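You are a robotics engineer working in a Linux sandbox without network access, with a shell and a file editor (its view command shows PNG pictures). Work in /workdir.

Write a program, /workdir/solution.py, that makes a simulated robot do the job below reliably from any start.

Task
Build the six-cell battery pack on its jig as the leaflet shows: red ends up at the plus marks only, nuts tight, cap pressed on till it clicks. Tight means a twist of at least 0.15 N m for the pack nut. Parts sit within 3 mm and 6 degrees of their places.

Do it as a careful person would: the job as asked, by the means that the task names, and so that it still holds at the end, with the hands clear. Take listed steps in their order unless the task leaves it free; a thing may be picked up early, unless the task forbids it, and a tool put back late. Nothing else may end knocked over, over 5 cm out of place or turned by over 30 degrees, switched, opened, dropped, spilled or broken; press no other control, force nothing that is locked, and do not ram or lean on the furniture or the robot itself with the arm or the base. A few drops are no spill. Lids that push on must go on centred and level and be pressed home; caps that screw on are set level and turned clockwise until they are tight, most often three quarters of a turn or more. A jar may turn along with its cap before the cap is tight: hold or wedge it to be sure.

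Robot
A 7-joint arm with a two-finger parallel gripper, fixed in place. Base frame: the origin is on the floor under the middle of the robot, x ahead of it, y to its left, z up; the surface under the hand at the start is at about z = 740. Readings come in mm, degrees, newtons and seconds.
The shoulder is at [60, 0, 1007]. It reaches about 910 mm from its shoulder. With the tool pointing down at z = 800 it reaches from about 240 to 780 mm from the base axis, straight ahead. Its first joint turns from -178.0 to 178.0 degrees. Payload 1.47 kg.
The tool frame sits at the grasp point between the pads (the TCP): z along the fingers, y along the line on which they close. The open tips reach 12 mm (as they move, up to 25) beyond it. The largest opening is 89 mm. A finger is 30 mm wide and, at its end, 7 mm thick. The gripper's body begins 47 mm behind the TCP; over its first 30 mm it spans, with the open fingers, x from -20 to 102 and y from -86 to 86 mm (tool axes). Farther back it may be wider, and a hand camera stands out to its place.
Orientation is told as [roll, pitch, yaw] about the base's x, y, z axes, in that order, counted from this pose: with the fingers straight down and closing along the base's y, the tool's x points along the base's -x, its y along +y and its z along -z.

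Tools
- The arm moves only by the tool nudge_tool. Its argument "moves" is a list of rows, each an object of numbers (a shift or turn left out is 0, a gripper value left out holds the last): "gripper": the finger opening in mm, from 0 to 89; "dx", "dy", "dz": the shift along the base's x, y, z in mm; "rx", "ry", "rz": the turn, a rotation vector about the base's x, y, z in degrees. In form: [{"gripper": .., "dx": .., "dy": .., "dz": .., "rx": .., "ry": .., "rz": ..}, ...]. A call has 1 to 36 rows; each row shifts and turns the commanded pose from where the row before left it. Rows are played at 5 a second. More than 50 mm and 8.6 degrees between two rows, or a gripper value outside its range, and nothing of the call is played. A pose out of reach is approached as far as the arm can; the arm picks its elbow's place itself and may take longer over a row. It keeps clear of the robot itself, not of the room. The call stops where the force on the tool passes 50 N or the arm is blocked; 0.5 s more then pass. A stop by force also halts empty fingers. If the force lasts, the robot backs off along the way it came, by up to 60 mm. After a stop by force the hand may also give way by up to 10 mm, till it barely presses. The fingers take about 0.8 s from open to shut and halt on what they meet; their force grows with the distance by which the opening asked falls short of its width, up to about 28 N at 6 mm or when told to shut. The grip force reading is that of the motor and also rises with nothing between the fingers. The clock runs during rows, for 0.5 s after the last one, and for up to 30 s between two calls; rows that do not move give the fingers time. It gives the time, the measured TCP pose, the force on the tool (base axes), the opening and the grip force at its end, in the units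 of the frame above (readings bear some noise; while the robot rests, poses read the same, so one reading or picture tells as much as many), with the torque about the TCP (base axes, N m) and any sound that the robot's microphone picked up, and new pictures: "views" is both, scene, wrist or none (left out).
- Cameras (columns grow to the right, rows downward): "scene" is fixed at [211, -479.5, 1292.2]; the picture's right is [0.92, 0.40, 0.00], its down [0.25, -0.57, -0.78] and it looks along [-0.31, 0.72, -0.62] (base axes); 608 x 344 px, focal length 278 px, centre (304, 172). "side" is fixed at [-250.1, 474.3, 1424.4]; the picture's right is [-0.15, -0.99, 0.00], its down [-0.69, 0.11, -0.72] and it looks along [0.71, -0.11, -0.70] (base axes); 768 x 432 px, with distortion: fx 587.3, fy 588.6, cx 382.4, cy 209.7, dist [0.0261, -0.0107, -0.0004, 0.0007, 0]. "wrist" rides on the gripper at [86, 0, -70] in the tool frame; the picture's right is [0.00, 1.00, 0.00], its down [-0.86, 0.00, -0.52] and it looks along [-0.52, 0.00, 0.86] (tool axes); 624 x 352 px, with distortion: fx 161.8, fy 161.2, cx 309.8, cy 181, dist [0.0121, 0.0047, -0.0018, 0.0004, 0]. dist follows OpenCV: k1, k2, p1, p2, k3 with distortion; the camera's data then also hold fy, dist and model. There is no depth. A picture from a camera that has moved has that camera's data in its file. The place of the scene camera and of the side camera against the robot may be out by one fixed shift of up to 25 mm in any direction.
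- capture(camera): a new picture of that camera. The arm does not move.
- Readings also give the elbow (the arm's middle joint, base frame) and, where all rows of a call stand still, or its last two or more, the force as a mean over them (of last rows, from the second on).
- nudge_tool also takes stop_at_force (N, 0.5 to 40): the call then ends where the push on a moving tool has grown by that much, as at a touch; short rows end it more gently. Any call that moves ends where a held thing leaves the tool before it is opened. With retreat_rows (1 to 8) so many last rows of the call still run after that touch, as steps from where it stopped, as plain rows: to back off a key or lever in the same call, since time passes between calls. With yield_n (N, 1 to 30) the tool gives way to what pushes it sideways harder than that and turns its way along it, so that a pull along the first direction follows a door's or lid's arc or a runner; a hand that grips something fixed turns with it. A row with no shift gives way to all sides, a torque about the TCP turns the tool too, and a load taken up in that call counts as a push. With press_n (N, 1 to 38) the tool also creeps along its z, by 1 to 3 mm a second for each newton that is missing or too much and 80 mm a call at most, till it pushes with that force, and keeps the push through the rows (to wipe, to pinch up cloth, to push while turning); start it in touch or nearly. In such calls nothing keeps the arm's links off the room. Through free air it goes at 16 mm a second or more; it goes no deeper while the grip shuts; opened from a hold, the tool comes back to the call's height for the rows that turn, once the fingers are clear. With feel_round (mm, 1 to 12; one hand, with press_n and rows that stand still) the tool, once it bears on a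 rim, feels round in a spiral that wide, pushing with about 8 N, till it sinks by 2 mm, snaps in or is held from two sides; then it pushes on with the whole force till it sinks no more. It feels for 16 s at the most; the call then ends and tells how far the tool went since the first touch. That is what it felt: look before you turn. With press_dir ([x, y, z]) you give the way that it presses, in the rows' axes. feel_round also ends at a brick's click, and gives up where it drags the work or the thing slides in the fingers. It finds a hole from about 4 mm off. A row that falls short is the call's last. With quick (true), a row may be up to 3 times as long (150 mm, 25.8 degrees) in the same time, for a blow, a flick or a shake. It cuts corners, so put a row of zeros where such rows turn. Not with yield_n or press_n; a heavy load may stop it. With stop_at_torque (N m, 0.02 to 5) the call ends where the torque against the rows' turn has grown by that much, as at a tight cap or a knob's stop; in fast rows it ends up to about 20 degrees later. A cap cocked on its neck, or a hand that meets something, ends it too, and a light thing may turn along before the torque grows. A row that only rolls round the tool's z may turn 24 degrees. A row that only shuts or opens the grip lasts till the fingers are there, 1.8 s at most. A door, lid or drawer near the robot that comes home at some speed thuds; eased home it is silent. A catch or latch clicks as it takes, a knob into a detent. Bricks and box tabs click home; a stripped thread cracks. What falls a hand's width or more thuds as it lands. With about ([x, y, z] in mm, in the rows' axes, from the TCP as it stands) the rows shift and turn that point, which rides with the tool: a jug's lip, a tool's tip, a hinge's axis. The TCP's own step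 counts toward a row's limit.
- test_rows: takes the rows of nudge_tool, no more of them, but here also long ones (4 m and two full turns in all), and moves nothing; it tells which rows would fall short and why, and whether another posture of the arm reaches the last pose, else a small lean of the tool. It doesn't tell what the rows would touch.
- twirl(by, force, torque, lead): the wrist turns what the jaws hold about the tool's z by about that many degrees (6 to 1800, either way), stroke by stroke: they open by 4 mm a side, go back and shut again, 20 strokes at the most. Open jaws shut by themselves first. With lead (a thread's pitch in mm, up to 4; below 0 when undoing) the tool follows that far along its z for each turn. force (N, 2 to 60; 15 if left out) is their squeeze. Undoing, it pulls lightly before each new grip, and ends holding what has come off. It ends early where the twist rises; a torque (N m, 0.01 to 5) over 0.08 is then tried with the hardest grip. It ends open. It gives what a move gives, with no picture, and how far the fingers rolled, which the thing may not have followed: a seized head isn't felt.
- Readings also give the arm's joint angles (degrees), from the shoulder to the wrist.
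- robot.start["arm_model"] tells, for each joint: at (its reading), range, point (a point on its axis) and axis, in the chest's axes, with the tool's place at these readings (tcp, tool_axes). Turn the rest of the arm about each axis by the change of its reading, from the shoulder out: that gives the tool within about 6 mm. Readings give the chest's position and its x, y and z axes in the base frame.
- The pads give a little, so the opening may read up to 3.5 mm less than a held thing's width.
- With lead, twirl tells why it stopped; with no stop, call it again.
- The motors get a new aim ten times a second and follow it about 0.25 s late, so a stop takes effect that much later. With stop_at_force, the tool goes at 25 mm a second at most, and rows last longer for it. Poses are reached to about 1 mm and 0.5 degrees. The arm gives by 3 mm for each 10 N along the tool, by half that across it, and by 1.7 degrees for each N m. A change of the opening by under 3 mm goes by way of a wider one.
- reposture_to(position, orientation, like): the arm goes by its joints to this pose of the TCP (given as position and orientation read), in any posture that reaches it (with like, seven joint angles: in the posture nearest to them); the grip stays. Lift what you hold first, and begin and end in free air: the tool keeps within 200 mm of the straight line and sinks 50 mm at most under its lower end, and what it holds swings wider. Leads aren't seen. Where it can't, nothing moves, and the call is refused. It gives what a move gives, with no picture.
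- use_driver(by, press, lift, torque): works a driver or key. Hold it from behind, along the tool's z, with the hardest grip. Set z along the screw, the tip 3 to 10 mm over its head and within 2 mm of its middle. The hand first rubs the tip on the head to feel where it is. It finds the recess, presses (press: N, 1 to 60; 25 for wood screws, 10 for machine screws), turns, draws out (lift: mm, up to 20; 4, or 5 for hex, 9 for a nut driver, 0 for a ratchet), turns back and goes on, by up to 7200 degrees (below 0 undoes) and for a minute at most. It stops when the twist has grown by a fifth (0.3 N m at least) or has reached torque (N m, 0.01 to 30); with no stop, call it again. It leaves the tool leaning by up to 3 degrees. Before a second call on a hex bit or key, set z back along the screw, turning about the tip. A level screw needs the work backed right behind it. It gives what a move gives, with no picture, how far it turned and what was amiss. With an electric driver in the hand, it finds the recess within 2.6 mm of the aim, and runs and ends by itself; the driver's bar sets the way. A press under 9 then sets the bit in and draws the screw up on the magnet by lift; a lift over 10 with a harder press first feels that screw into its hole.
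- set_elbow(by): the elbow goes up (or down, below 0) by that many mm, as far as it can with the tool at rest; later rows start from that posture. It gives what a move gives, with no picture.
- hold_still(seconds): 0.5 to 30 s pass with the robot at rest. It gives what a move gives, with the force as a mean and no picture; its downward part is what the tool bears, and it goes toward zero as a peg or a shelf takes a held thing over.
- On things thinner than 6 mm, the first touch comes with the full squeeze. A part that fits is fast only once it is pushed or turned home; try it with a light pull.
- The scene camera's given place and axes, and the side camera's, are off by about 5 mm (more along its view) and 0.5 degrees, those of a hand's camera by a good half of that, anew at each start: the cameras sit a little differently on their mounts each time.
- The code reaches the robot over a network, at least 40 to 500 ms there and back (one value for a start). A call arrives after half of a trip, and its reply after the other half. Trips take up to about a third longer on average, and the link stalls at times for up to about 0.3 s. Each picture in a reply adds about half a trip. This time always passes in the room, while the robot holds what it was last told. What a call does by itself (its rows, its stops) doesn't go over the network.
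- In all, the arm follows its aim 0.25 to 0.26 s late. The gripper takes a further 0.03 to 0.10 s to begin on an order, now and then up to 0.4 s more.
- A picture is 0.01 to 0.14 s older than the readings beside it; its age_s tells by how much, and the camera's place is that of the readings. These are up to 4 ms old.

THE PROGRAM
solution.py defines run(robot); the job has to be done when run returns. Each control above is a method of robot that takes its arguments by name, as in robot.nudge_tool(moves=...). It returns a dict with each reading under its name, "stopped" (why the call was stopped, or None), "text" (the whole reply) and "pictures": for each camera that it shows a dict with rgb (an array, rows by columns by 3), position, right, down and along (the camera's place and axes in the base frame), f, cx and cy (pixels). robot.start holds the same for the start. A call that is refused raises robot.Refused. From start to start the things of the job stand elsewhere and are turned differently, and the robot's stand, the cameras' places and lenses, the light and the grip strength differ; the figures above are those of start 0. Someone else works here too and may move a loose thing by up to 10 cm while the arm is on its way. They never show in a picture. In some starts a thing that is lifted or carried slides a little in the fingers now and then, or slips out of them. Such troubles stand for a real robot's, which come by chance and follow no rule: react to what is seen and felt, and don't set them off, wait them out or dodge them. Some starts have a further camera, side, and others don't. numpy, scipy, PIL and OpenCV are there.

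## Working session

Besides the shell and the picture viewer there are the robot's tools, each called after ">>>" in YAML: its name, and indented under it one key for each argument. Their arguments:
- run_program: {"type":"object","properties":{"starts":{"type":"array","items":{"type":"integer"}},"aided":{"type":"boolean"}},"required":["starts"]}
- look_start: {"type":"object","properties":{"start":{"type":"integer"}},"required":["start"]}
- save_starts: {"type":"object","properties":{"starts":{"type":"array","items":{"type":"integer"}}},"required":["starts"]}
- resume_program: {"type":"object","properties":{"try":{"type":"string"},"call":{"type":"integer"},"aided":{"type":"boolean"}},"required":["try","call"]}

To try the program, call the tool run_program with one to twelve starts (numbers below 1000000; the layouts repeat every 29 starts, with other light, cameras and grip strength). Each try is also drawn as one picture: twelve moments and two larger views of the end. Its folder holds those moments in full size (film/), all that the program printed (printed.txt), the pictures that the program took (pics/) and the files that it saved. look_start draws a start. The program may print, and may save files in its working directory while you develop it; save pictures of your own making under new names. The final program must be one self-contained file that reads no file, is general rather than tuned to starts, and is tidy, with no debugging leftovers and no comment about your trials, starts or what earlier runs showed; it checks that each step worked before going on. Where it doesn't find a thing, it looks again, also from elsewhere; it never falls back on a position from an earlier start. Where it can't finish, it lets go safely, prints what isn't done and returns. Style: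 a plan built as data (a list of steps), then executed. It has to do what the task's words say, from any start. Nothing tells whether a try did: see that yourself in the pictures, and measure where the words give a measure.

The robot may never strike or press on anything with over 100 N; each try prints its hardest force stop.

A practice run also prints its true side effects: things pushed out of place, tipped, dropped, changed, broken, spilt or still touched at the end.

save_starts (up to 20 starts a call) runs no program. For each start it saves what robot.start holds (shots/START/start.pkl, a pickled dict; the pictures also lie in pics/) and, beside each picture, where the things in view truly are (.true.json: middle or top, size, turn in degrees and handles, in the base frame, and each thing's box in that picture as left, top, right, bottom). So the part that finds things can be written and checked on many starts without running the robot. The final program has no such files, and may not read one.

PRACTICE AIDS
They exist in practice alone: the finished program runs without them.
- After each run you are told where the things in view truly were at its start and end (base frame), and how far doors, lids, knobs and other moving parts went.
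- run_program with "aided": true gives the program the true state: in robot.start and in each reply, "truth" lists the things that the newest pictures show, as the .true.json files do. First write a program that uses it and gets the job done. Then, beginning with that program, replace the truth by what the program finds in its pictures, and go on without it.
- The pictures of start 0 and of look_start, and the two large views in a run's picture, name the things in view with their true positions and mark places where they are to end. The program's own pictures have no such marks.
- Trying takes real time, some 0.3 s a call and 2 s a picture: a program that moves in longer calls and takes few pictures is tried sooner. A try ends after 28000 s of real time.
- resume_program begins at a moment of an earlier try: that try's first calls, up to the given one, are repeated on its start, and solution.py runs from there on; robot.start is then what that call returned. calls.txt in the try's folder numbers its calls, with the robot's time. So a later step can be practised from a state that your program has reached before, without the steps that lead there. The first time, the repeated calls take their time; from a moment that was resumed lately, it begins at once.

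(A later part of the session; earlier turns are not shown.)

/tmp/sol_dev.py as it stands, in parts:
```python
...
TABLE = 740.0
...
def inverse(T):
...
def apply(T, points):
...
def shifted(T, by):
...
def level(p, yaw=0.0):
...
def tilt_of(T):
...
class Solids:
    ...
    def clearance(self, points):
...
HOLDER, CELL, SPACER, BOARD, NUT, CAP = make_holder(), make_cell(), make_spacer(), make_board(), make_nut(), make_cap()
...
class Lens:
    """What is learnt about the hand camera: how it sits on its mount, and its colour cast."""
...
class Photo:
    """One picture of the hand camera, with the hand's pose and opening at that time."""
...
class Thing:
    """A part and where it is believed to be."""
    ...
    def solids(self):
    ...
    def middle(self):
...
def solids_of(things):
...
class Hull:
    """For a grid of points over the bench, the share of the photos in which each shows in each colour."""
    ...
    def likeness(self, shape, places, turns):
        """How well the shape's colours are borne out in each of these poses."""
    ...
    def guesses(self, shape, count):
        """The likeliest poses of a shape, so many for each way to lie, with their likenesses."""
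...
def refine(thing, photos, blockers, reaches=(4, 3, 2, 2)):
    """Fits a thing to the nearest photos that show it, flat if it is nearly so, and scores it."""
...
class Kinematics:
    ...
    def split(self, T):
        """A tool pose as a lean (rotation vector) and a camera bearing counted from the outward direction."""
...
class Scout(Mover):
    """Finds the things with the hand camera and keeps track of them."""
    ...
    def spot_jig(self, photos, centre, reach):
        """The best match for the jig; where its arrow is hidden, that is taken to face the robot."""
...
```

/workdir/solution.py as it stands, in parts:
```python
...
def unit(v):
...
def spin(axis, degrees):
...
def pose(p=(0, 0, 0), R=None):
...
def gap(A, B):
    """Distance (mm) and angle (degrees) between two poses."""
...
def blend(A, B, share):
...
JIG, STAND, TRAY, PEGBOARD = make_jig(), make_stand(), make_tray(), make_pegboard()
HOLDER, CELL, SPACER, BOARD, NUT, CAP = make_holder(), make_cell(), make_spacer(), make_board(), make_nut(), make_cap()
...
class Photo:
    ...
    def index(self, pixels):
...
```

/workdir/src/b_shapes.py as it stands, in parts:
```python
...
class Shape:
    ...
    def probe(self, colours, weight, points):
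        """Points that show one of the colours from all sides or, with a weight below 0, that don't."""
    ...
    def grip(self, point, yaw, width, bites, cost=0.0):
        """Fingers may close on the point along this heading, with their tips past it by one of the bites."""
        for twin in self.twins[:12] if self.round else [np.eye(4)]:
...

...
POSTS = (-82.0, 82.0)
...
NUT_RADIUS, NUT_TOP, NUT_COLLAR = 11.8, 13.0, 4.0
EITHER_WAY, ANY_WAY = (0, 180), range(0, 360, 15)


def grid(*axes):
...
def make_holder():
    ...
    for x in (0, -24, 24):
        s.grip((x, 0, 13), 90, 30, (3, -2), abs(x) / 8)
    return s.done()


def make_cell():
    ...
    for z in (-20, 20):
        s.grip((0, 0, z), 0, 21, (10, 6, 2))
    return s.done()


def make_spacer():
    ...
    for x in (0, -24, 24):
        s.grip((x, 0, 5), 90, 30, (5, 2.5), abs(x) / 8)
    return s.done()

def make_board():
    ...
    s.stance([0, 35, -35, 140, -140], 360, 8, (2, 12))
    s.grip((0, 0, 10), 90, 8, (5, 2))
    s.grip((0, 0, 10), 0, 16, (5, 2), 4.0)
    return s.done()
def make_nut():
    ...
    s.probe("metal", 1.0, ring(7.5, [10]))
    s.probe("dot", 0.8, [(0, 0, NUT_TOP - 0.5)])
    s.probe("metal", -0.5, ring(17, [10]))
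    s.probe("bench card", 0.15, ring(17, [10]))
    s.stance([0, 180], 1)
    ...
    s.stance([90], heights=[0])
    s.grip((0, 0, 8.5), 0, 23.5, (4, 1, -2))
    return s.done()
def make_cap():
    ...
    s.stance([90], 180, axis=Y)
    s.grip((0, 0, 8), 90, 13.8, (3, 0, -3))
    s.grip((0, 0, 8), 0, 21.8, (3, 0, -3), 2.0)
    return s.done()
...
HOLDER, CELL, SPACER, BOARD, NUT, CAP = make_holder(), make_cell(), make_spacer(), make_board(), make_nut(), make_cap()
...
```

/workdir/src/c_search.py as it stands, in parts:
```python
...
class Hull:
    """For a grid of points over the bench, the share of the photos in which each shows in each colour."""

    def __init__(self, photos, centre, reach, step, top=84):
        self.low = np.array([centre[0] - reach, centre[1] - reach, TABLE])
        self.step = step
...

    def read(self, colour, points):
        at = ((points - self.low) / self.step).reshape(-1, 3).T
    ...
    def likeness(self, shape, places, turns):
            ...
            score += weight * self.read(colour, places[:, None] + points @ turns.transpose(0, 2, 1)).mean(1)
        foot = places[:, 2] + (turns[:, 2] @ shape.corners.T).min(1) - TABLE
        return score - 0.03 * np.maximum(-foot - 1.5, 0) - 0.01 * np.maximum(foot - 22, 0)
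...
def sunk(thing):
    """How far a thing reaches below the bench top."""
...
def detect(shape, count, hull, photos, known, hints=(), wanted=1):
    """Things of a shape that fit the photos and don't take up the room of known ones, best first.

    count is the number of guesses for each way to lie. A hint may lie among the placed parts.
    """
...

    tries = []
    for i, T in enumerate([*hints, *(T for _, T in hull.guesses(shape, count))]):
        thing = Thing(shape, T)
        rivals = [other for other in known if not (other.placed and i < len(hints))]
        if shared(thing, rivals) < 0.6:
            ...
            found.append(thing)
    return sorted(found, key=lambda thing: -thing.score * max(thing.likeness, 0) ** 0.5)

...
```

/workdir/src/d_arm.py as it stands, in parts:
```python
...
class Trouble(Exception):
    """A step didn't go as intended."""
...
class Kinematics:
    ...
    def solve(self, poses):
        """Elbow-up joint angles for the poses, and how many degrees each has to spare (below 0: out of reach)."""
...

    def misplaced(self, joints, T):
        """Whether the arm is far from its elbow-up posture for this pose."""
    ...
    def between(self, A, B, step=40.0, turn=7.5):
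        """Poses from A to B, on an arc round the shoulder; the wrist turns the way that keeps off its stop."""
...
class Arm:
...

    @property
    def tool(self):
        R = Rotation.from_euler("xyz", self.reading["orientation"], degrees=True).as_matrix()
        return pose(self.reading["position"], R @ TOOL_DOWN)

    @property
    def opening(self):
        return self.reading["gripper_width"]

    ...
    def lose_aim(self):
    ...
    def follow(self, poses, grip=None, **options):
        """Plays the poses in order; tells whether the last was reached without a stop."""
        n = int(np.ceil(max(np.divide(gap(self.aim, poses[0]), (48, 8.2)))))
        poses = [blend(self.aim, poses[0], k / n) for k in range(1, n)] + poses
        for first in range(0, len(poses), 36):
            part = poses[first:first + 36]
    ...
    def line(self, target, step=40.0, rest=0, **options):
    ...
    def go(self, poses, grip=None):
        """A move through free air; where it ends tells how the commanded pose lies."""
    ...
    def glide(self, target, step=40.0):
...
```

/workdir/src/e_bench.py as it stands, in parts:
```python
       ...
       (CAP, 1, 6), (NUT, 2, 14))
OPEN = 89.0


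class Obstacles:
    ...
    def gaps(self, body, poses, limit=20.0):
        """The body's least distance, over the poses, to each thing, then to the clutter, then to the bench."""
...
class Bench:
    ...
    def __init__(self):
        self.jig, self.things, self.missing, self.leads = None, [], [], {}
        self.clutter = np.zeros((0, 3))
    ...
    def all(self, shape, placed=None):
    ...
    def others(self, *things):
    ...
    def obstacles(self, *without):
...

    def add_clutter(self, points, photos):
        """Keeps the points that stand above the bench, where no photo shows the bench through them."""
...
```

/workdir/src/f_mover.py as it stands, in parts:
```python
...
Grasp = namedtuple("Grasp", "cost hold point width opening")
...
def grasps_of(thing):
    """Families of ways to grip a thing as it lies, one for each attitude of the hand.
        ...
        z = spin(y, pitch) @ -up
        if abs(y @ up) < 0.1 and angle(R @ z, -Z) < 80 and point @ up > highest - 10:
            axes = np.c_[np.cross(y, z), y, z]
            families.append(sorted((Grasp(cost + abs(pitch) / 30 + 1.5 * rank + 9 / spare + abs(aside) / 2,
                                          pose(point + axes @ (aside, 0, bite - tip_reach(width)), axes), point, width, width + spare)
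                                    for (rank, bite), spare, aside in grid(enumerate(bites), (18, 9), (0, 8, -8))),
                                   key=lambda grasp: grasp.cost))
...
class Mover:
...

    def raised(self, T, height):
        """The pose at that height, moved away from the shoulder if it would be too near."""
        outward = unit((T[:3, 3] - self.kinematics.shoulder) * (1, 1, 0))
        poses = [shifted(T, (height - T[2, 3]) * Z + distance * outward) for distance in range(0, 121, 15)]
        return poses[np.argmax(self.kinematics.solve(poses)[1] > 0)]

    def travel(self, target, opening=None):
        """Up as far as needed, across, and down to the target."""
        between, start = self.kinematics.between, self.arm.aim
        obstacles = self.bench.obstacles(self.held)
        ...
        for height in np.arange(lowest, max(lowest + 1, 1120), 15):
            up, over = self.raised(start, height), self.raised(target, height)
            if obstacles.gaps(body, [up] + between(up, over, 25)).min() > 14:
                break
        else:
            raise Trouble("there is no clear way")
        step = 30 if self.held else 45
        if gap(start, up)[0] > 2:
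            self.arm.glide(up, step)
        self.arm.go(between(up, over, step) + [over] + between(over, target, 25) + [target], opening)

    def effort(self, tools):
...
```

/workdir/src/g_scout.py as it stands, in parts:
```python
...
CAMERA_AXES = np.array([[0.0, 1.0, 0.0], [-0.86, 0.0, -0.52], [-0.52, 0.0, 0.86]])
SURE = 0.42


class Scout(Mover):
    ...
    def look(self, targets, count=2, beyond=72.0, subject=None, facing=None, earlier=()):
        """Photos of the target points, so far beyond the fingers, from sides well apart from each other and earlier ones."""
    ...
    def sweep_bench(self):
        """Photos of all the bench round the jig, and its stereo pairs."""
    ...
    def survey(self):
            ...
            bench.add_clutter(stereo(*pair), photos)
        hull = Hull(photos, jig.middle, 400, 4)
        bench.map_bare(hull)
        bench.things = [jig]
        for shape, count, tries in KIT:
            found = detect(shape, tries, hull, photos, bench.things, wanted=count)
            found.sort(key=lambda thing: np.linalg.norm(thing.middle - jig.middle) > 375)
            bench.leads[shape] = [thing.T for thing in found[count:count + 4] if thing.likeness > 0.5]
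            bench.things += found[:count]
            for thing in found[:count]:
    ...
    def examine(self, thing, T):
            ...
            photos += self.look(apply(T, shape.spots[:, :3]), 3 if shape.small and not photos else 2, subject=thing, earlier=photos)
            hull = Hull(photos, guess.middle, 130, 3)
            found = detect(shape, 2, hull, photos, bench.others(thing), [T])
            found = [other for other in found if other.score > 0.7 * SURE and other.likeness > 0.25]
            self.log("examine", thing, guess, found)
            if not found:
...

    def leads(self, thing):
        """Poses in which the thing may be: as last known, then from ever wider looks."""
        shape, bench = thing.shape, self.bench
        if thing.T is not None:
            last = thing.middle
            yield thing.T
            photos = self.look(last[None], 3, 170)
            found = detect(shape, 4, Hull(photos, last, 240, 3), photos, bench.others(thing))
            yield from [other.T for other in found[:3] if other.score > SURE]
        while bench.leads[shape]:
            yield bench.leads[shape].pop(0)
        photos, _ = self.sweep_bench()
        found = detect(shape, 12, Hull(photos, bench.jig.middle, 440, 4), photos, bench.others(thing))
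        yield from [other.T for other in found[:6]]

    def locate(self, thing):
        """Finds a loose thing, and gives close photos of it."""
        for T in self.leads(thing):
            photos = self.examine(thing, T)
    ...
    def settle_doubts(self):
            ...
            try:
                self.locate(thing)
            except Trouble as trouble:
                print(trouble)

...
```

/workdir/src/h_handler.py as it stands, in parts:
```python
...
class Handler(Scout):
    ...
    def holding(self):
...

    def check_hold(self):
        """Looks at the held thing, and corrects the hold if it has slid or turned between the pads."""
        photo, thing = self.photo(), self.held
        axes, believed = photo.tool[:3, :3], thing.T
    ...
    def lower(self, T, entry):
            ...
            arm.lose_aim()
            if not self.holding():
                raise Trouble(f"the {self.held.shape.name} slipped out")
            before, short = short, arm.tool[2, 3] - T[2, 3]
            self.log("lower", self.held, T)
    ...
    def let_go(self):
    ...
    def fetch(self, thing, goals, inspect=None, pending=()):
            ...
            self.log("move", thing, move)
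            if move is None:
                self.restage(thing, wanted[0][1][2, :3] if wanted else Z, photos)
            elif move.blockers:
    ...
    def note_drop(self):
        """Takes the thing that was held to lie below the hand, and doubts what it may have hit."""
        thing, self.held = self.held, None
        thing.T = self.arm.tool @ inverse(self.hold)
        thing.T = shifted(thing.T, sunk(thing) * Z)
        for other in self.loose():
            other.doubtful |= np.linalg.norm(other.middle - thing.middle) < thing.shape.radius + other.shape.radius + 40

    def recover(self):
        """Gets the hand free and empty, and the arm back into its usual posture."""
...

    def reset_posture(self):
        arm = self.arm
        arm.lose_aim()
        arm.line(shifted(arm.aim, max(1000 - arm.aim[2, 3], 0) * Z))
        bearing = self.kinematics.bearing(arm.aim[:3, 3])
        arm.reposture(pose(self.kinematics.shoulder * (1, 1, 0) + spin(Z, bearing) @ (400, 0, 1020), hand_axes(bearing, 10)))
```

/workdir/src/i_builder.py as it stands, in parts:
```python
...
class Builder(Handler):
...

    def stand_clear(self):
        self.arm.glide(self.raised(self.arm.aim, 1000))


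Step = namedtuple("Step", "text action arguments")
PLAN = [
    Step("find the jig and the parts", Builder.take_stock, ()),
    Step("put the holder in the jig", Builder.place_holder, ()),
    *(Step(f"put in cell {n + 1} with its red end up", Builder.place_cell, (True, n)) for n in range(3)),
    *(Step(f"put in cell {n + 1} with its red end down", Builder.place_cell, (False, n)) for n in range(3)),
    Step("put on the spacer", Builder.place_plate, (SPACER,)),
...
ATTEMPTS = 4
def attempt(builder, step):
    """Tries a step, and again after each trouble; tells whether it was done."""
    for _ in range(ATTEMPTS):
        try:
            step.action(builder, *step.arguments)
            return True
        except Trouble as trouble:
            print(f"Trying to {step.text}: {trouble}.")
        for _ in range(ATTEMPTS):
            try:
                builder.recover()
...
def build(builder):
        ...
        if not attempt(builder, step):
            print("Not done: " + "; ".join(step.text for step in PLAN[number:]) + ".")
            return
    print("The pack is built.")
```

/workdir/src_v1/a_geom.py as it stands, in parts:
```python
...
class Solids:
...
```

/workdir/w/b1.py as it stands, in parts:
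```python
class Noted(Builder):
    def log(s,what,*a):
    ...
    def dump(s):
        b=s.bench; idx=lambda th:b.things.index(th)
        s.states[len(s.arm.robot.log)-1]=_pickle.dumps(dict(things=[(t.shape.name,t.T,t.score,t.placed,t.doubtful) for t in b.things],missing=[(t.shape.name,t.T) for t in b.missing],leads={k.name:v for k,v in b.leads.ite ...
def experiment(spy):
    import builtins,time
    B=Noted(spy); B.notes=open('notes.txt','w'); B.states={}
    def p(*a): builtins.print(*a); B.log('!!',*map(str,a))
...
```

```bash
cd /workdir/w; cat load.py | head -30; cat > t15.py <<'E'
from dev import *
import time
run='../runs/023_start14'
S=pickle.load(open(run+'/states.pkl','rb')); st=S[29]
P,lens=photos_at(run,range(0,30),st['mount']); P=P[-12:]
print([p.i for p in P])
known=[Thing(SH[n],T) for n,T,sc,pl,d in st['things'] if not d or n!='nut']
print([(t.shape.name,t.middle.round()) for t in known])
pt=np.array([341,404,752.])
ims=zoom(P,pt,(),32,3,6)+zoom(P,pt,(),32,3,6,labels=True)
sheet(ims,6,'a.png',1)
H=Hull(P,known[0].T[:3,3],400,4)
for l,T in H.guesses(NUT,14):
    th=Thing(NUT,T)
    if np.linalg.norm(th.middle-pt)<25: print(l,th.middle.round(),tilt_of(T)); print(refine(th,P,solids_of(known)),th.score,th.middle.round(),tilt_of(th.T))
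for yaw in range(0,360,15):
    T=shifted(NUT.stances[-1][yaw//15],(341,404,740)); th=Thing(NUT,T); l=H.likeness(NUT,T[None,:3,3],T[None,:3,:3])[0]
    m=refine(th,P,solids_of(known)); print(yaw,'%.2f %.1f %.2f'%(l,m,th.score),th.middle.round(),round(tilt_of(th.T)))
E
python3 t15.py
```

```text
import glob,sys,pickle,cv2,numpy as np
def source(upto='z'):
    return ''.join(open(f).read() for f in sorted(glob.glob('/workdir/src/*.py')) if f.split('/')[-1][0]<=upto)
open('/tmp/sol_dev.py','w').write(source()); sys.path.insert(0,'/tmp'); sys.path.insert(0,'/workdir/w')
from sol_dev import *
from sheet import sheetTraceback (most recent call last):
  File "/workdir/w/t15.py", line 5, in <module>
    P,lens=photos_at(run,range(0,30),st['mount']); P=P[-12:]
                                     ~~^^^^^^^^^
TypeError: byte indices must be integers or slices, not str
```

View /workdir/w/a.png

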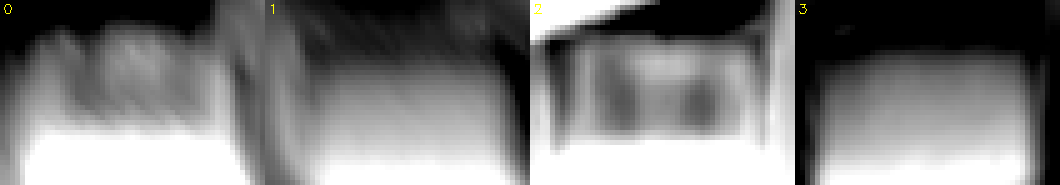

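```bash
cd /workdir/w; sed -i 's/st=S\[29\]/st=pickle.loads(S[29])/' t15.py; python3 t15.py
```

```text
[4, 6, 9, 11, 13, 15, 17, 19, 22, 24, 27, 29]
[('jig', array([378., 435., 749.])), ('holder', array([428., 518., 784.])), ('spacer', array([308., 360., 760.])), ('board', array([262., 319., 764.])), ('cell', array([ 70., 519., 775.])), ('cell', array([127., 473., 775.])), ('cell', array([278., 720., 775.])), ('cell', array([279., 574., 781.])), ('cell', array([243., 536., 781.])), ('cell', array([169., 534., 781.])), ('cell stand', array([224., 554., 750.])), ('parts tray', array([296., 348., 747.])), ('nut tray', array([489., 289., 747.])), ('cap', array([426., 288., 749.])), ('nut', array([546., 449., 747.]))]
0 0.74 2.6 0.32 [343. 403. 752.] 82
15 0.65 -4.6 0.27 [344. 404. 752.] 83
30 0.69 2.3 0.32 [340. 408. 749.] 96
45 0.73 7.7 0.35 [340. 408. 751.] 96
60 0.66 11.5 0.36 [340. 408. 750.] 97
75 0.65 12.3 0.36 [340. 407. 755.] 90
90 0.70 1.4 0.31 [340. 406. 753.] 102
105 0.76 7.7 0.34 [339. 405. 754.] 97
120 0.77 32.8 0.49 [339. 402. 751.] 82
135 0.77 29.7 0.47 [339. 402. 751.] 81
150 0.75 1.9 0.31 [344. 401. 755.] 95
165 0.74 1.5 0.31 [342. 401. 749.] 101
180 0.67 -3.0 0.28 [343. 403. 753.] 97
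195 0.71 6.0 0.34 [344. 403. 748.] 95
210 0.69 4.7 0.33 [344. 404. 748.] 90
225 0.62 9.5 0.36 [344. 404. 750.] 90
240 0.65 9.7 0.36 [342. 405. 750.] 82
255 0.68 -3.8 0.28 [341. 406. 754.] 90
270 0.76 6.3 0.33 [340. 406. 754.] 81
285 0.79 30.1 0.51 [341. 404. 752.] 90
300 0.78 31.2 0.52 [341. 404. 752.] 90
315 0.77 30.5 0.52 [341. 404. 752.] 90
330 0.79 21.8 0.46 [343. 403. 753.] 90
345 0.80 2.2 0.31 [342. 403. 752.] 83
```

View /workdir/w/a.png

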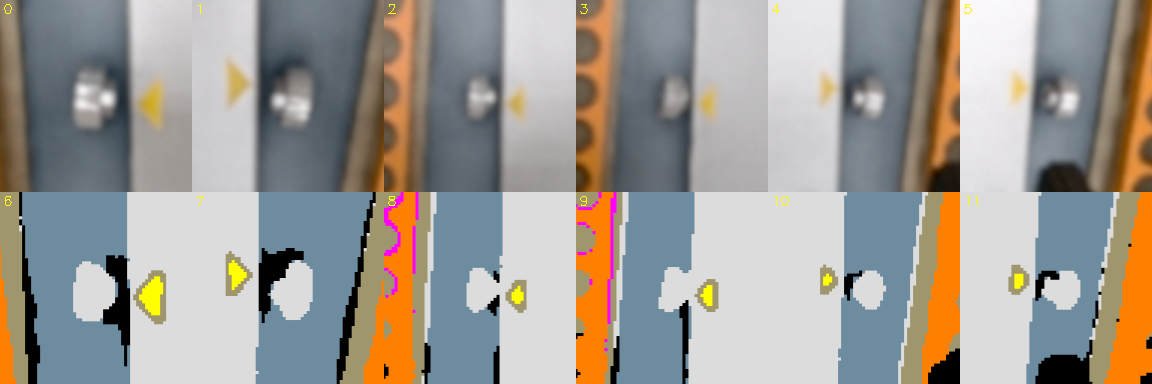

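```bash
cd /workdir/w; ls ../shots | tr '\n' ' '; ls ../shots/0 ../shots/0/pics; cat > t16.py <<'E'
from dev import *
import json
rows={}
for s in range(29):
    TR=[]
    for f in glob.glob('../shots/%d/**/*.true.json'%s,recursive=True):
        j=json.load(open(f)); TR+= j if isinstance(j,list) else j.get('things',[])
    jig=[t for t in TR if 'jig' in t['name']]
    if not jig: print(s,'nojig',set(t['name'] for t in TR)); continue
    J=level(jig[0]['centre'],jig[0]['yaw'])
    if J[:2,1]@J[:2,3]<0: J=J@level((0,0,0),180)
    for t in TR:
        if 'centre' in t: rows.setdefault(t['name'],set()).add((s,*apply(inverse(J),t['centre'])[:2].round()))
for k,v in rows.items():
    a=np.array(list(v)); d=np.hypot(a[:,1],a[:,2])
    print('%-22s n%3d x %5.0f..%5.0f y %5.0f..%5.0f d %4.0f..%4.0f'%(k[:22],len(a),a[:,1].min(),a[:,1].max(),a[:,2].min(),a[:,2].max(),d.min(),d.max()))
E
python3 t16.py
```

```text
0 1 10 11 12 13 14 15 16 17 18 19 2 20 21 22 23 24 25 26 27 28 29 3 30 31 35 4 41 42 5 58 6 7 8 9 ../shots/0:
pics
start.pkl

../shots/0/pics:
000_scene.json
000_scene.png
000_scene.true.json
000_side.json
000_side.png
000_side.true.json
000_wrist.json
000_wrist.png
000_wrist.true.json
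0 nojig {'yellow propeller', 'contact board', 'nut board', 'pack nut', 'red motor arm', 'connector cap', 'battery cell', 'cell holder', 'yellow motor arm', 'cell spacer'}
1 nojig {'yellow propeller', 'contact board', 'nut board', 'pack nut', 'red motor arm', 'connector cap', 'battery cell', 'cell holder', 'yellow motor arm', 'cell spacer'}
2 nojig {'contact board', 'pack parts board', 'cell stand', 'nut board', 'pack nut', 'connector cap', 'battery cell', 'cell holder', 'cell spacer'}
3 nojig {'contact board', 'black plug', 'pack parts board', 'cell stand', 'pack nut', 'connector cap', 'battery cell', 'cell holder', 'cell spacer'}
4 nojig {'yellow propeller', 'contact board', 'nut board', 'pack nut', 'red motor arm', 'connector cap', 'battery cell', 'cell holder', 'yellow motor arm', 'cell spacer'}
5 nojig {'yellow propeller', 'contact board', 'pack nut', 'red motor arm', 'connector cap', 'battery cell', 'cell holder', 'yellow motor arm', 'cell spacer'}
6 nojig set()
7 nojig {'contact board', 'pack parts board', 'nut board', 'pack nut', 'red motor arm', 'connector cap', 'battery cell', 'cell holder', 'yellow motor arm', 'cell spacer'}
8 nojig {'contact board', 'pack parts board', 'cell stand', 'nut board', 'pack nut', 'red motor arm', 'connector cap', 'battery cell', 'cell holder', 'cell spacer'}
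9 nojig {'yellow propeller', 'contact board', 'nut board', 'pack nut', 'red motor arm', 'connector cap', 'battery cell', 'cell holder', 'yellow motor arm', 'cell spacer'}
10 nojig {'contact board', 'pack parts board', 'cell stand', 'nut board', 'pack nut', 'connector cap', 'battery pack leaflet', 'battery cell', 'cell holder', 'cell spacer'}
11 nojig {'yellow propeller', 'contact board', 'red propeller', 'nut board', 'pack nut', 'connector cap', 'battery cell', 'cell holder', 'yellow motor arm', 'cell spacer'}
12 nojig set()
13 nojig set()
14 nojig {'contact board', 'pack parts board', 'cell stand', 'pack nut', 'connector cap', 'battery cell', 'cell holder', 'cell spacer'}
15 nojig {'contact board', 'pack parts board', 'cell stand', 'nut board', 'pack nut', 'connector cap', 'battery cell', 'cell holder', 'cell spacer'}
16 nojig {'yellow propeller', 'contact board', 'pack parts board', 'nut board', 'pack nut', 'connector cap', 'battery cell', 'cell holder', 'yellow motor arm', 'cell spacer'}
17 nojig {'contact board', 'black plug', 'pack nut', 'connector cap', 'battery cell', 'cell holder', 'cell spacer', 'yellow plug'}
18 nojig {'contact board', 'pack parts board', 'nut board', 'pack nut', 'red motor arm', 'connector cap', 'battery cell', 'cell holder', 'yellow motor arm', 'cell spacer'}
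19 nojig {'contact board', 'black plug', 'pack parts board', 'cell stand', 'pack nut', 'connector cap', 'battery pack leaflet', 'battery cell', 'cell holder', 'cell spacer'}
20 nojig {'contact board', 'pack parts board', 'nut board', 'pack nut', 'red motor arm', 'connector cap', 'battery cell', 'cell holder', 'yellow motor arm', 'cell spacer'}
21 nojig {'contact board', 'pack parts board', 'cell stand', 'pack nut', 'connector cap', 'battery cell', 'cell holder', 'cell spacer'}
22 nojig {'contact board', 'black plug', 'pack parts board', 'cell stand', 'pack nut', 'connector cap', 'battery cell', 'cell holder', 'cell spacer', 'yellow plug'}
23 nojig {'contact board', 'pack parts board', 'cell stand', 'nut board', 'pack nut', 'connector cap', 'battery pack leaflet', 'battery cell', 'cell holder', 'cell spacer'}
24 nojig {'contact board', 'black plug', 'white plug', 'pack nut', 'red plug', 'connector cap', 'battery cell', 'cell holder', 'cell spacer', 'yellow plug'}
25 nojig {'contact board', 'black plug', 'cell stand', 'pack nut', 'red plug', 'connector cap', 'battery cell', 'cell holder', 'cell spacer', 'yellow plug'}
26 nojig set()
27 nojig set()
28 nojig {'yellow propeller', 'contact board', 'nut board', 'pack nut', 'red motor arm', 'connector cap', 'battery cell', 'cell holder', 'yellow motor arm', 'cell spacer'}
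```

```bash
cd /workdir/w; cat > t16.py <<'E'
from dev import *
import json
rows={}
for s in range(29):
    TR=[]
    for f in glob.glob('../shots/%d/**/*.true.json'%s,recursive=True):
        j=json.load(open(f)); TR+= j if isinstance(j,list) else j.get('things',[])
    st=pickle.load(open('../shots/%d/start.pkl'%s,'rb'))
    ph=Photo(st['pictures']['wrist'],tool_of(st),st['gripper_width'],Lens())
    jig=Scout.spot_jig(None,[ph],(400,100,TABLE),520)
    if jig.score<0.75 or not TR: print(s,'-',end=' '); continue
    J=jig.T
    for t in TR:
        if 'centre' in t: rows.setdefault(t['name'],set()).add((s,*apply(inverse(J),t['centre'])[:2].round()))
print()
for k,v in rows.items():
    a=np.array(list(v)); d=np.hypot(a[:,1],a[:,2])
    print('%-22s n%3d x %5.0f..%5.0f y %5.0f..%5.0f d %4.0f..%4.0f'%(k[:22],len(a),a[:,1].min(),a[:,1].max(),a[:,2].min(),a[:,2].max(),d.min(),d.max()))
E
python3 t16.py
```

```text
6 - 12 - 13 - 24 - 26 - 27 - 
cell holder            n 23 x  -182..  106 y    72..  151 d   76.. 221
battery cell           n138 x  -335..  -89 y  -201..  238 d  101.. 349
cell spacer            n 23 x   -21..   31 y  -131..  -95 d   95.. 133
contact board          n 23 x  -224..  151 y  -226..  -53 d   56.. 276
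pack nut               n 46 x   -26..  253 y   -94..  203 d   25.. 256
connector cap          n 23 x   108..  261 y  -201..  -17 d  128.. 293
red motor arm          n 10 x   348..  364 y  -146.. -139 d  377.. 391
yellow motor arm       n 12 x   348..  488 y  -144..  -74 d  357.. 509
nut board              n 15 x   172..  188 y   -29..   -3 d  174.. 189
yellow propeller       n  8 x   348..  364 y    -9..    2 d  348.. 364
pack parts board       n 14 x   -11..   21 y  -159.. -126 d  126.. 159
cell stand             n 11 x  -214.. -179 y  -104..   44 d  181.. 238
black plug             n  5 x  -370.. -365 y   -42..  -32 d  366.. 372
battery pack leaflet   n  3 x  -107..  118 y   269..  315 d  289.. 329
red propeller          n  1 x   357..  357 y    56..   56 d  361.. 361
yellow plug            n  3 x  -420.. -416 y   -22..  -20 d  416.. 421
red plug               n  1 x  -467.. -467 y   -10..  -10 d  467.. 467
```

```bash
cd /workdir; python3 - <<'E'
import re
p='src/c_search.py'; s=open(p).read()
s=s.replace('''    def read(self, colour, points):''','''    def mark_strays(self, known):
        """Notes where something small stands on the bench that is none of the known solids."""
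        points = np.indices((*self.size[:2], 1)).reshape(3, -1).T * self.step + self.low + 8 * Z
        taken = ((1 - self.read("bench", points)) * (known.clearance(points) > 3)).reshape(self.size[:2])
        radius = np.hypot(*np.mgrid[-8:9, -8:9]) * self.step
        core, rim = radius < 8, (radius > 17) & (radius < 25)
        strays = ndimage.correlate(taken, core / core.sum() - 1.5 * rim / rim.sum(), mode="nearest")
        self.share["stray"] = np.repeat(np.maximum(strays, 0)[..., None], self.size[2], 2)

    def read(self, colour, points):''')
s=s.replace('''    tries = []
    for i, T in enumerate([*hints''','''    if shape.small:
        hull.mark_strays(blockers)
    tries = []
    for i, T in enumerate([*hints''')
open(p,'w').write(s)
p='src/b_shapes.py'; s=open(p).read()
s=s.replace('''    s.probe("dot", 0.8, [(0, 0, NUT_TOP - 0.5)])
''','''    s.probe("dot", 0.8, [(0, 0, NUT_TOP - 0.5)])
    s.probe("stray", 0.8, [(0, 0, 8)])
''')
open(p,'w').write(s)
E
cd w; cat > t9.py <<'E'
from dev import *
import time
runs=sorted(glob.glob('../runs/017_*'))+['../runs/019_start14','../runs/019_start19','../runs/019_start5']+sorted(glob.glob('../runs/02[3-9]_*'))
for run in runs:
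    if len(sys.argv)>1 and run.split('start')[1] not in sys.argv[1:]: continue
    if '/02' in run:
        S=pickle.load(open(run+'/states.pkl','rb')); k=sorted(S)[1]; st=pickle.loads(S[k])
        P,lens=photos_at(run,range(k+1),st['mount']); TR=truth_of(P); P=P[-12:]; things=[(n,T) for n,T,*_ in st['things']]
    elif '019' in run:
        things,mount,cl=pickle.load(open(run+'/world.pkl','rb')); lens=Lens(); lens.mount=mount
        P,lens=photos_of(run,lens); TR=truth_of(P); P=[p for p in P if p.tag==''][-12:]
    else:
        things,mount=pickle.load(open('/tmp/%s.pkl'%run[8:],'rb')); lens=Lens(); lens.mount=mount
        P,lens=photos_of(run,lens); TR=truth_of(P); P=P[-12:]
    known=[Thing(SH[n],T) for n,T in things if n!='nut']
    H=Hull(P,known[0].T[:3,3],400,4); t=time.time()
    f=detect(NUT,14,H,P,known,wanted=2)
    print(run[8:],'%.0fs'%(time.time()-t),[t['tilt'] for t in TR if t['name']=='pack nut'],' '.join('%.2f/%.2f%s(%d,%d)'%(th.score,th.likeness,{'F':'F','?':'?'}.get(versus(th,TR)[0],'*'),tilt_of(th.T),np.linalg.norm(th.middle-known[0].middle)) for th in f[:5]),[i for i,th in enumerate(f) if versus(th,TR)[0]=='d'])
E
python3 t9.py
```

```text
017_start0 3s [7, 0] 0.82/2.59*(7,147) 0.74/2.57*(0,202) 0.38/0.95F(0,511) 0.30/1.18F(94,372) 0.31/0.85F(25,265) [0, 1]
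017_start1 3s [16, 0] 0.82/2.39*(13,122) 0.78/2.61*(0,210) 0.49/0.95F(175,519) 0.42/1.15F(77,367) 0.35/1.11F(48,376) [0, 1]
017_start10 4s [0, 0] 0.86/2.62*(4,89) 0.82/2.62*(0,126) 0.35/1.11F(31,370) 0.31/0.78F(25,212) 0.44/0.39F(81,436) [0, 1]
017_start11 3s [0, 0] 0.81/2.63*(0,71) 0.63/1.27*(6,27) 0.37/0.86F(61,371) 0.30/0.80F(5,368) 0.28/0.83F(5,221) [0, 1]
017_start12 3s [] 0.72/2.31?(0,285) 0.50/1.84?(47,119) 0.40/1.07?(79,367) 0.35/1.08?(20,508) 0.31/0.93?(27,325) []
017_start14 3s [90, 0] 0.68/2.53*(0,168) 0.42/1.47*(23,46) 0.38/0.89F(4,513) 0.28/1.20F(94,371) 0.28/0.99F(105,420) [0, 1]
017_start3 3s [0, 0] 0.80/1.81*(0,166) 0.78/1.82*(0,183) 0.36/1.27F(53,369) 0.36/0.89F(0,510) 0.27/0.96F(111,481) [0, 1]
017_start7 3s [0, 0] 0.81/2.65*(0,215) 0.81/2.54*(6,154) 0.33/1.23F(57,368) 0.37/0.99F(172,518) 0.37/0.92F(28,239) [0, 1]
017_start8 3s [0, 0] 0.85/2.67*(0,85) 0.80/2.43*(4,147) 0.37/0.89F(0,512) 0.30/1.10F(52,368) 0.32/0.92F(0,334) [0, 1]
017_start9 5s [0, 0] 0.81/2.61*(0,224) 0.79/2.57*(5,137) 0.36/1.15F(82,367) 0.28/0.94F(72,254) 0.27/0.95F(8,336) [0, 1]
019_start14 3s [90, 0] 0.68/2.61*(0,168) 0.44/1.47*(24,46) 0.30/1.29F(89,370) 0.36/0.77F(7,510) 0.38/0.70F(82,365) [0, 1]
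019_start19 4s [14, 49] 0.74/2.27*(13,100) 0.43/1.46*(51,74) 0.36/1.14F(84,368) 0.31/0.85F(13,246) 0.19/1.31F(97,372) [0, 1]
019_start5 4s [0, 0] 0.87/2.42*(7,80) 0.78/2.52*(0,147) 0.32/1.14F(90,371) 0.40/0.72F(175,520) 0.30/0.74F(89,515) [0, 1]
023_start14 3s [90, 0] 0.69/2.59*(0,168) 0.44/1.46*(23,46) 0.41/0.86F(6,510) 0.31/1.12F(15,369) 0.31/0.78F(4,359) [0, 1]
023_start19 4s [14, 49] 0.74/2.31*(11,100) 0.44/1.52*(51,73) 0.34/1.28F(97,370) 0.33/0.74F(61,249) 0.37/0.33F(4,347) [0, 1]
023_start26 3s [] 0.78/2.64?(7,218) 0.76/2.54?(6,250) 0.33/1.31?(55,369) 0.39/0.83?(5,512) 0.36/0.85?(49,267) []
023_start5 4s [0, 0] 0.86/2.41*(5,79) 0.77/2.53*(4,147) 0.36/0.94F(173,520) 0.31/1.24F(38,366) 0.30/1.03F(105,421) [0, 1]
```

```bash
cd /workdir; python3 - <<'E'
def edit(p,*pairs):
    p='src/'+p; s=open(p).read()
    for a,b in pairs:
        assert s.count(a)==1,(p,a,s.count(a))
        s=s.replace(a,b)
    open(p,'w').write(s)
edit('b_shapes.py',
('"""Fingers may close on the point along this heading, with their tips past it by one of the bites."""','"""Fingers may close on the point along this heading; bites tells how far past it their tips may go, and at what cost."""'),
('''        s.grip((x, 0, 13), 90, 30, (3, -2), abs(x) / 8)
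''','''        s.grip((x, 0, 13), 90, 30, {9: 0, 5: 1, -1: 3}, abs(x) / 8)
    for x in POSTS:
        s.grip((x, 0, 48), 0, 9.6, {3: 0, 0: 2}, AWKWARD)
'''),
("s.grip((0, 0, z), 0, 21, (10, 6, 2))","s.grip((0, 0, z), 0, 21, {18: 0, 10: 1, 6: 2, 2: 4})"),
("s.grip((x, 0, 5), 90, 30, (5, 2.5), abs(x) / 8)","s.grip((x, 0, 5), 90, 30, {10: 0, 5: 1, 2.5: 3}, abs(x) / 8)"),
("s.grip((0, 0, 10), 90, 8, (5, 2))","s.grip((0, 0, 10), 90, 8, {5: 0, 2: 2})"),
("s.grip((0, 0, 10), 0, 16, (5, 2), 4.0)","s.grip((0, 0, 10), 0, 16, {5: 0, 2: 2}, 4.0)"),
("s.grip((0, 0, 8.5), 0, 23.5, (4, 1, -2))","s.grip((0, 0, 8.5), 0, 23.5, {5.5: 0, 3.5: 1, 1.5: 4, -0.5: 12})"),
("s.grip((0, 0, 8), 90, 13.8, (3, 0, -3))","s.grip((0, 0, 8), 90, 13.8, {4.5: 0, 2.5: 1, 0: 4, -2.5: 12})"),
("s.grip((0, 0, 8), 0, 21.8, (3, 0, -3), 2.0)","s.grip((0, 0, 8), 0, 21.8, {4.5: 0, 2.5: 1, 0: 4, -2.5: 12}, 2.0)"),
("EITHER_WAY, ANY_WAY = (0, 180), range(0, 360, 15)\n","EITHER_WAY, ANY_WAY = (0, 180), range(0, 360, 15)\nAWKWARD = 200.0  # The cost of a grip that is good only for setting a part down in a handier way.\n"),
)
edit('c_search.py',
('''    """For a grid of points over the bench, the share of the photos in which each shows in each colour."""

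    def __init__(self, photos, centre, reach, step, top=84):
        self.low = np.array([centre[0] - reach, centre[1] - reach, TABLE])''','''    """For a grid of points from a floor up, the share of the photos in which each shows in each colour."""

    def __init__(self, photos, centre, reach, step, top=84, floor=0.0):
        self.low = np.array([centre[0] - reach, centre[1] - reach, TABLE + floor])'''),
("shape.corners.T).min(1) - TABLE","shape.corners.T).min(1) - self.low[2]"),
("    count is the number of guesses for each way to lie. A hint may lie among the placed parts.","    count is the number of guesses for each way to lie. A hint, or a long part, may lie among the placed parts."),
("if not (other.placed and i < len(hints))]","if not (other.placed and (i < len(hints) or shape.radius > 50))]"),
)
edit('d_arm.py',
('''    def misplaced(self, joints, T):''','''    def within_reach(self, poses):
        """The poses, each moved toward the shoulder or away from it if the arm needs that."""
        poses, steps = list(poses), sorted(range(-150, 121, 10), key=abs)
        for i in np.flatnonzero(self.solve(poses)[1] < 0):
            outward = unit((poses[i][:3, 3] - self.shoulder) * (1, 1, 0))
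            tries = [shifted(poses[i], step * outward) for step in steps]
            poses[i] = tries[np.argmax(self.solve(tries)[1] > 0)]
        return poses

    def misplaced(self, joints, T):'''),
('''        n = int(np.ceil(max(np.divide(gap(self.aim, poses[0]), (48, 8.2)))))
        poses = [blend(self.aim, poses[0], k / n) for k in range(1, n)] + poses
''','''        legs, poses = zip([self.aim] + poses, poses), []
        for A, B in legs:
            n = int(np.ceil(max(np.divide(gap(A, B), (48, 8.2)))))
            poses += [blend(A, B, k / n) for k in range(1, n)] + [B]
'''),
)
edit('e_bench.py',
("OPEN = 89.0\n","OPEN = 89.0\nZONE = 420.0\n"),
('''    def add_clutter(self, points, photos):''','''    def covers(self, thing):
        return np.linalg.norm(thing.middle - self.jig.middle) < ZONE

    def fence_in(self):
        """Takes the bench to be crowded beyond the zone that is surveyed."""
        fence = [spin(Z, a) @ (radius, 0, 75) for a, radius in grid(np.arange(0, 360, 1.5), ZONE + np.arange(50, 150, 30))]
        self.clutter = np.r_[self.clutter, self.jig.T[:3, 3] + fence]

    def add_clutter(self, points, photos):'''),
)
edit('f_mover.py',
("and point @ up > highest - 10:","and (point @ up > highest - 10 or not shape.round):"),
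('''Grasp(cost + abs(pitch) / 30 + 1.5 * rank + 9 / spare + abs(aside) / 2,''','''Grasp(cost + abs(pitch) / 30 + bites[bite] + 9 / spare + abs(aside) / 3,'''),
("for (rank, bite), spare, aside in grid(enumerate(bites), (18, 9), (0, 8, -8))),","for bite, spare, aside in grid(bites, (18, 9), (0, 5, -5, 9, -9))),"),
('''    def raised(self, T, height):
        """The pose at that height, moved away from the shoulder if it would be too near."""
        outward = unit((T[:3, 3] - self.kinematics.shoulder) * (1, 1, 0))
        poses = [shifted(T, (height - T[2, 3]) * Z + distance * outward) for distance in range(0, 121, 15)]
        return poses[np.argmax(self.kinematics.solve(poses)[1] > 0)]
''','''    def rise(self, T, height, step):
        """Poses from T up to that height, as straight as the arm's reach allows."""
        climb = max(height - T[2, 3], 0)
        return [T] + self.kinematics.within_reach(shifted(T, h * Z) for h in np.linspace(0, climb, int(climb / step) + 2)[1:])
'''),
('''            up, over = self.raised(start, height), self.raised(target, height)
            if obstacles.gaps(body, [up] + between(up, over, 25)).min() > 14:
                break
        else:
            raise Trouble("there is no clear way")
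        step = 30 if self.held else 45
        if gap(start, up)[0] > 2:
            self.arm.glide(up, step)
        self.arm.go(between(up, over, step) + [over] + between(over, target, 25) + [target], opening)
''','''            up, over = within_reach(shifted(T, (height - T[2, 3]) * Z) for T in (start, target))
            if obstacles.gaps(body, [up] + within_reach(between(up, over, 25))).min() > 14:
                break
        else:
            raise Trouble("there is no clear way")
        step = 30 if self.held else 45
        if gap(start, up)[0] > 2:
            self.arm.go(self.rise(start, height, step)[1:] + [up])
        self.arm.go(within_reach(between(up, over, step)) + self.rise(target, height, 25)[::-1] + [target], opening)
'''),
("between, start = self.kinematics.between, self.arm.aim","between, within_reach, start = self.kinematics.between, self.kinematics.within_reach, self.arm.aim"),
)
edit('g_scout.py',
("SURE = 0.42\n","SURE = 0.42\nFLOORS = (0, 30, 76)  # What a fallen part may lie on: the bench, the holder, the top of the pack.\n"),
('''        hull = Hull(photos, jig.middle, 400, 4)
''','''        bench.fence_in()
        hull = Hull(photos, jig.middle, 400, 4)
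'''),
('''            found = detect(shape, tries, hull, photos, bench.things, wanted=count)
            found.sort(key=lambda thing: np.linalg.norm(thing.middle - jig.middle) > 375)
''','''            found = [thing for thing in detect(shape, tries, hull, photos, bench.things, wanted=count) if bench.covers(thing)]
            found.sort(key=lambda thing: np.linalg.norm(thing.middle - jig.middle) > 360 and thing.score < 0.55)
'''),
('''            hull = Hull(photos, guess.middle, 130, 3)
            found = detect(shape, 2, hull, photos, bench.others(thing), [T])
            found = [other for other in found if other.score > 0.7 * SURE and other.likeness > 0.25]
''','''            hull = Hull(photos, guess.middle, 130, 3, floor=max(-sunk(guess) - 22, 0))
            found = [other for other in detect(shape, 2, hull, photos, bench.others(thing), [T])
                     if bench.covers(other) and other.likeness > 0.25
                     and other.score > SURE * (0.7 if np.linalg.norm(other.middle - guess.middle) < 25 else 1)]
'''),
('''    def leads(self, thing):
        """Poses in which the thing may be: as last known, then from ever wider looks."""
        shape, bench = thing.shape, self.bench
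        if thing.T is not None:
            last = thing.middle
            yield thing.T
            photos = self.look(last[None], 3, 170)
            found = detect(shape, 4, Hull(photos, last, 240, 3), photos, bench.others(thing))
            yield from [other.T for other in found[:3] if other.score > SURE]
        while bench.leads[shape]:
            yield bench.leads[shape].pop(0)
        photos, _ = self.sweep_bench()
        found = detect(shape, 12, Hull(photos, bench.jig.middle, 440, 4), photos, bench.others(thing))
        yield from [other.T for other in found[:6]]

    def locate(self, thing):
        """Finds a loose thing, and gives close photos of it."""
        for T in self.leads(thing):''','''    def candidates(self, thing, photos, centre, reach, count):
        """The likeliest poses of the thing round the centre, on the bench or on the pack."""
        bench, found = self.bench, []
        for floor in FLOORS if bench.all(HOLDER, True) else FLOORS[:1]:
            hull = Hull(photos, bench.jig.middle, 130, 3, floor=floor) if floor else Hull(photos, centre, reach, 4)
            found += detect(thing.shape, 2 if floor else count, hull, photos, bench.others(thing))
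        return [other.T for other in sorted(found, key=lambda other: -other.merit) if other.merit > 0.27 and bench.covers(other)]

    def leads(self, thing, thorough):
        """Poses in which the thing may be: as last known, then from ever wider looks."""
        bench = self.bench
        if thing.T is not None:
            last = thing.middle
            yield thing.T
            yield from self.candidates(thing, self.look(last[None], 3, 170), last, 240, 5)[:2]
        if thorough:
            yield from self.candidates(thing, self.sweep_bench()[0], bench.jig.middle, ZONE, 12)[:4]

    def locate(self, thing, thorough=True):
        """Finds a loose thing, and gives close photos of it."""
        for T in self.leads(thing, thorough):'''),
('''            bench.leads[shape] = [thing.T for thing in found[count:count + 4] if thing.likeness > 0.5]
''',''),
('''                self.locate(thing)
            except Trouble as trouble:
                print(trouble)''','''                self.locate(thing, False)
            except Trouble as trouble:
                print(f"Looking round: {trouble}.")'''),
)
edit('e_bench.py',("self.jig, self.things, self.missing, self.leads = None, [], [], {}","self.jig, self.things, self.missing = None, [], []"))
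edit('c_search.py',("return sorted(found, key=lambda thing: -thing.score * max(thing.likeness, 0) ** 0.5)","return sorted(found, key=lambda thing: -thing.merit)"))
edit('c_photo.py',('''    @property
    def middle(self):
        return apply(self.T, self.shape.middle)
''','''    @property
    def middle(self):
        return apply(self.T, self.shape.middle)

    @property
    def merit(self):
        return self.score * max(self.likeness, 0) ** 0.5
'''))
edit('h_handler.py',
('''    def check_hold(self):
        """Looks at the held thing, and corrects the hold if it has slid or turned between the pads."""
''','''    def feel_hold(self):
        if not self.holding():
            raise Trouble(f"the {self.held.shape.name} slipped out")

    def check_hold(self):
        """Looks at the held thing, and corrects the hold if it has slid or turned between the pads."""
        self.feel_hold()
'''),
('''            if not self.holding():
                raise Trouble(f"the {self.held.shape.name} slipped out")
            before, short''','''            self.feel_hold()
            before, short'''),
("            if move is None:\n","            if move is None or move.cost > AWKWARD:\n"),
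('''        """Takes the thing that was held to lie below the hand, and doubts what it may have hit."""
        thing, self.held = self.held, None
        thing.T = self.arm.tool @ inverse(self.hold)
        thing.T = shifted(thing.T, sunk(thing) * Z)
''','''        """Takes the thing that was held to lie below the hand, and doubts what it may have hit."""
        thing, self.held = self.held, None
        thing.T = self.arm.tool @ inverse(self.hold)
        below = solids_of(self.bench.others(thing))
        while sunk(thing) < -2 and below.clearance(apply(thing.T, thing.shape.skin)).min() > 0:
            thing.T = shifted(thing.T, -2 * Z)
'''),
('''    def reset_posture(self):
        arm = self.arm
        arm.lose_aim()
        arm.line(shifted(arm.aim, max(1000 - arm.aim[2, 3], 0) * Z))
''','''    def set_down_here(self):
        """Lowers what is held straight down till it bears, and lets go."""
        arm = self.arm
        arm.lose_aim()
        self.held.T = arm.tool @ inverse(self.hold)
        arm.line(shifted(arm.aim, (sunk(self.held) - 5) * Z), 5, stop_at_force=3)
        self.let_go()

    def stand_clear(self):
        self.arm.lose_aim()
        self.arm.follow(self.rise(self.arm.aim, 1000, 30))

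    def reset_posture(self):
        arm = self.arm
        self.stand_clear()
'''),
)
edit('i_builder.py',
('''
    def stand_clear(self):
        self.arm.glide(self.raised(self.arm.aim, 1000))
''',''),
('''        for _ in range(ATTEMPTS):
            try:
                builder.recover()
                break
            except Trouble as trouble:
                print(f"Freeing the hand: {trouble}.")
    return False
''','''        for remedy in (builder.recover, builder.recover, builder.abandon):
            try:
                remedy()
                break
            except Trouble as trouble:
                print(f"Freeing the hand: {trouble}.")
    return False
'''),
('''            print("Not done: " + "; ".join(step.text for step in PLAN[number:]) + ".")
''','''            attempt(builder, PLAN[-1])
            print("Not done: " + "; ".join(step.text for step in PLAN[number:-1]) + ".")
'''),
)
edit('h_handler.py',
('''    def set_down_here(self):
        """Lowers what is held straight down till it bears, and lets go."""
        arm = self.arm
        arm.lose_aim()
        self.held.T = arm.tool @ inverse(self.hold)
        arm.line(shifted(arm.aim, (sunk(self.held) - 5) * Z), 5, stop_at_force=3)
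        self.let_go()
''','''    def abandon(self):
        """Lowers what is still held straight down till it bears, lets go, and starts afresh from the usual posture."""
        arm = self.arm
        arm.lose_aim()
        if self.held:
            self.held.T = arm.tool @ inverse(self.hold)
            arm.line(shifted(arm.aim, (sunk(self.held) - 5) * Z), 5, stop_at_force=3)
            self.let_go()
        self.reset_posture()
'''))
E
sed -i "s/leads={k.name:v for k,v in b.leads.items()},//" w/b1.py; cd w; ./mk.sh b1.py; python3 -m pyflakes ../solution.py 2>&1 | head; python3 -c "
from dev import *
print(len(grasps_of(Thing(HOLDER,pose((400,400,755),spin(X,90))))))"
```

```text
python3.13: No module named pyflakes
44
```

```bash
cd /workdir; sed -i 's/if move is None or move.cost > AWKWARD:/if move is None or move.grasp.cost > AWKWARD:/' src/h_handler.py
cat > w/rs.sh <<'E'
#!/bin/bash
# rs.sh RUN CALL [python statement run after restoring]  -> solution.py that resumes the plan from the step open at CALL
cd /workdir/w; cat ../src/*.py hook.py xp.py b1.py > ../solution.py
cat >> ../solution.py <<EOF
RESUME=('$1',$2)
def tweak(B):
    ${3:-pass}
EOF
E
chmod +x w/rs.sh
python3 - <<'E'
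p='/workdir/w/b1.py'; s=open(p).read()
s=s.replace('''    B=Noted(spy); B.notes''','''    R=globals().get('RESUME')
    if R:
        first=_pickle.load(open('/workdir/runs/%s/log.pkl'%R[0],'rb'))[0][1]
        spy.start=dict(first,**{k:v for k,v in spy.start.items() if k!='pictures'})
    B=Noted(spy)
    if R:
        S=_pickle.load(open('/workdir/runs/%s/states.pkl'%R[0],'rb')); st=_pickle.loads(S[max(k for k in S if k<=R[1])])
        SH={s.name:s for s in (JIG,STAND,TRAY,PEGBOARD,HOLDER,CELL,SPACER,BOARD,NUT,CAP)}; b=B.bench
        for n,T,sc,pl,d in st['things']:
            t=Thing(SH[n],T); t.score,t.placed,t.doubtful=sc,pl,d; b.things.append(t)
        b.jig=b.things[0]; b.missing=[Thing(SH[n],T) for n,T in st['missing']]; b.clutter=st['clutter']; b.bare,b.corner,b.step=st['bare']
        B.arm.lens.mount=st['mount']; B.pack,B.marks,B.turned=st['pack'],st['marks'],st['turned']; B.parts={k:b.things[i] for k,i in st['parts'].items()}
        del PLAN[:[p.text for p in PLAN].index(st['step'])]
        tweak(B)
    B.notes''')
open(p,'w').write(s)
E
w/rs.sh 023_start5 142 "B.bench.all(HOLDER)[0].T=pose((470,385,750)); B.bench.fence_in()"; tail -5 solution.py; sed -n 140,146p runs/023_start5/calls.txt | cut -c1-150
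```

```text
    finally:
        _pickle.dump(B.states,open('states.pkl','wb')); B.log('cpu',time.process_time())
RESUME=('023_start5',142)
def tweak(B):
    B.bench.all(HOLDER)[0].T=pose((470,385,750)); B.bench.fence_in()
140 278.9 s nudge_tool
141 278.9 s capture
142 282.1 s nudge_tool
```

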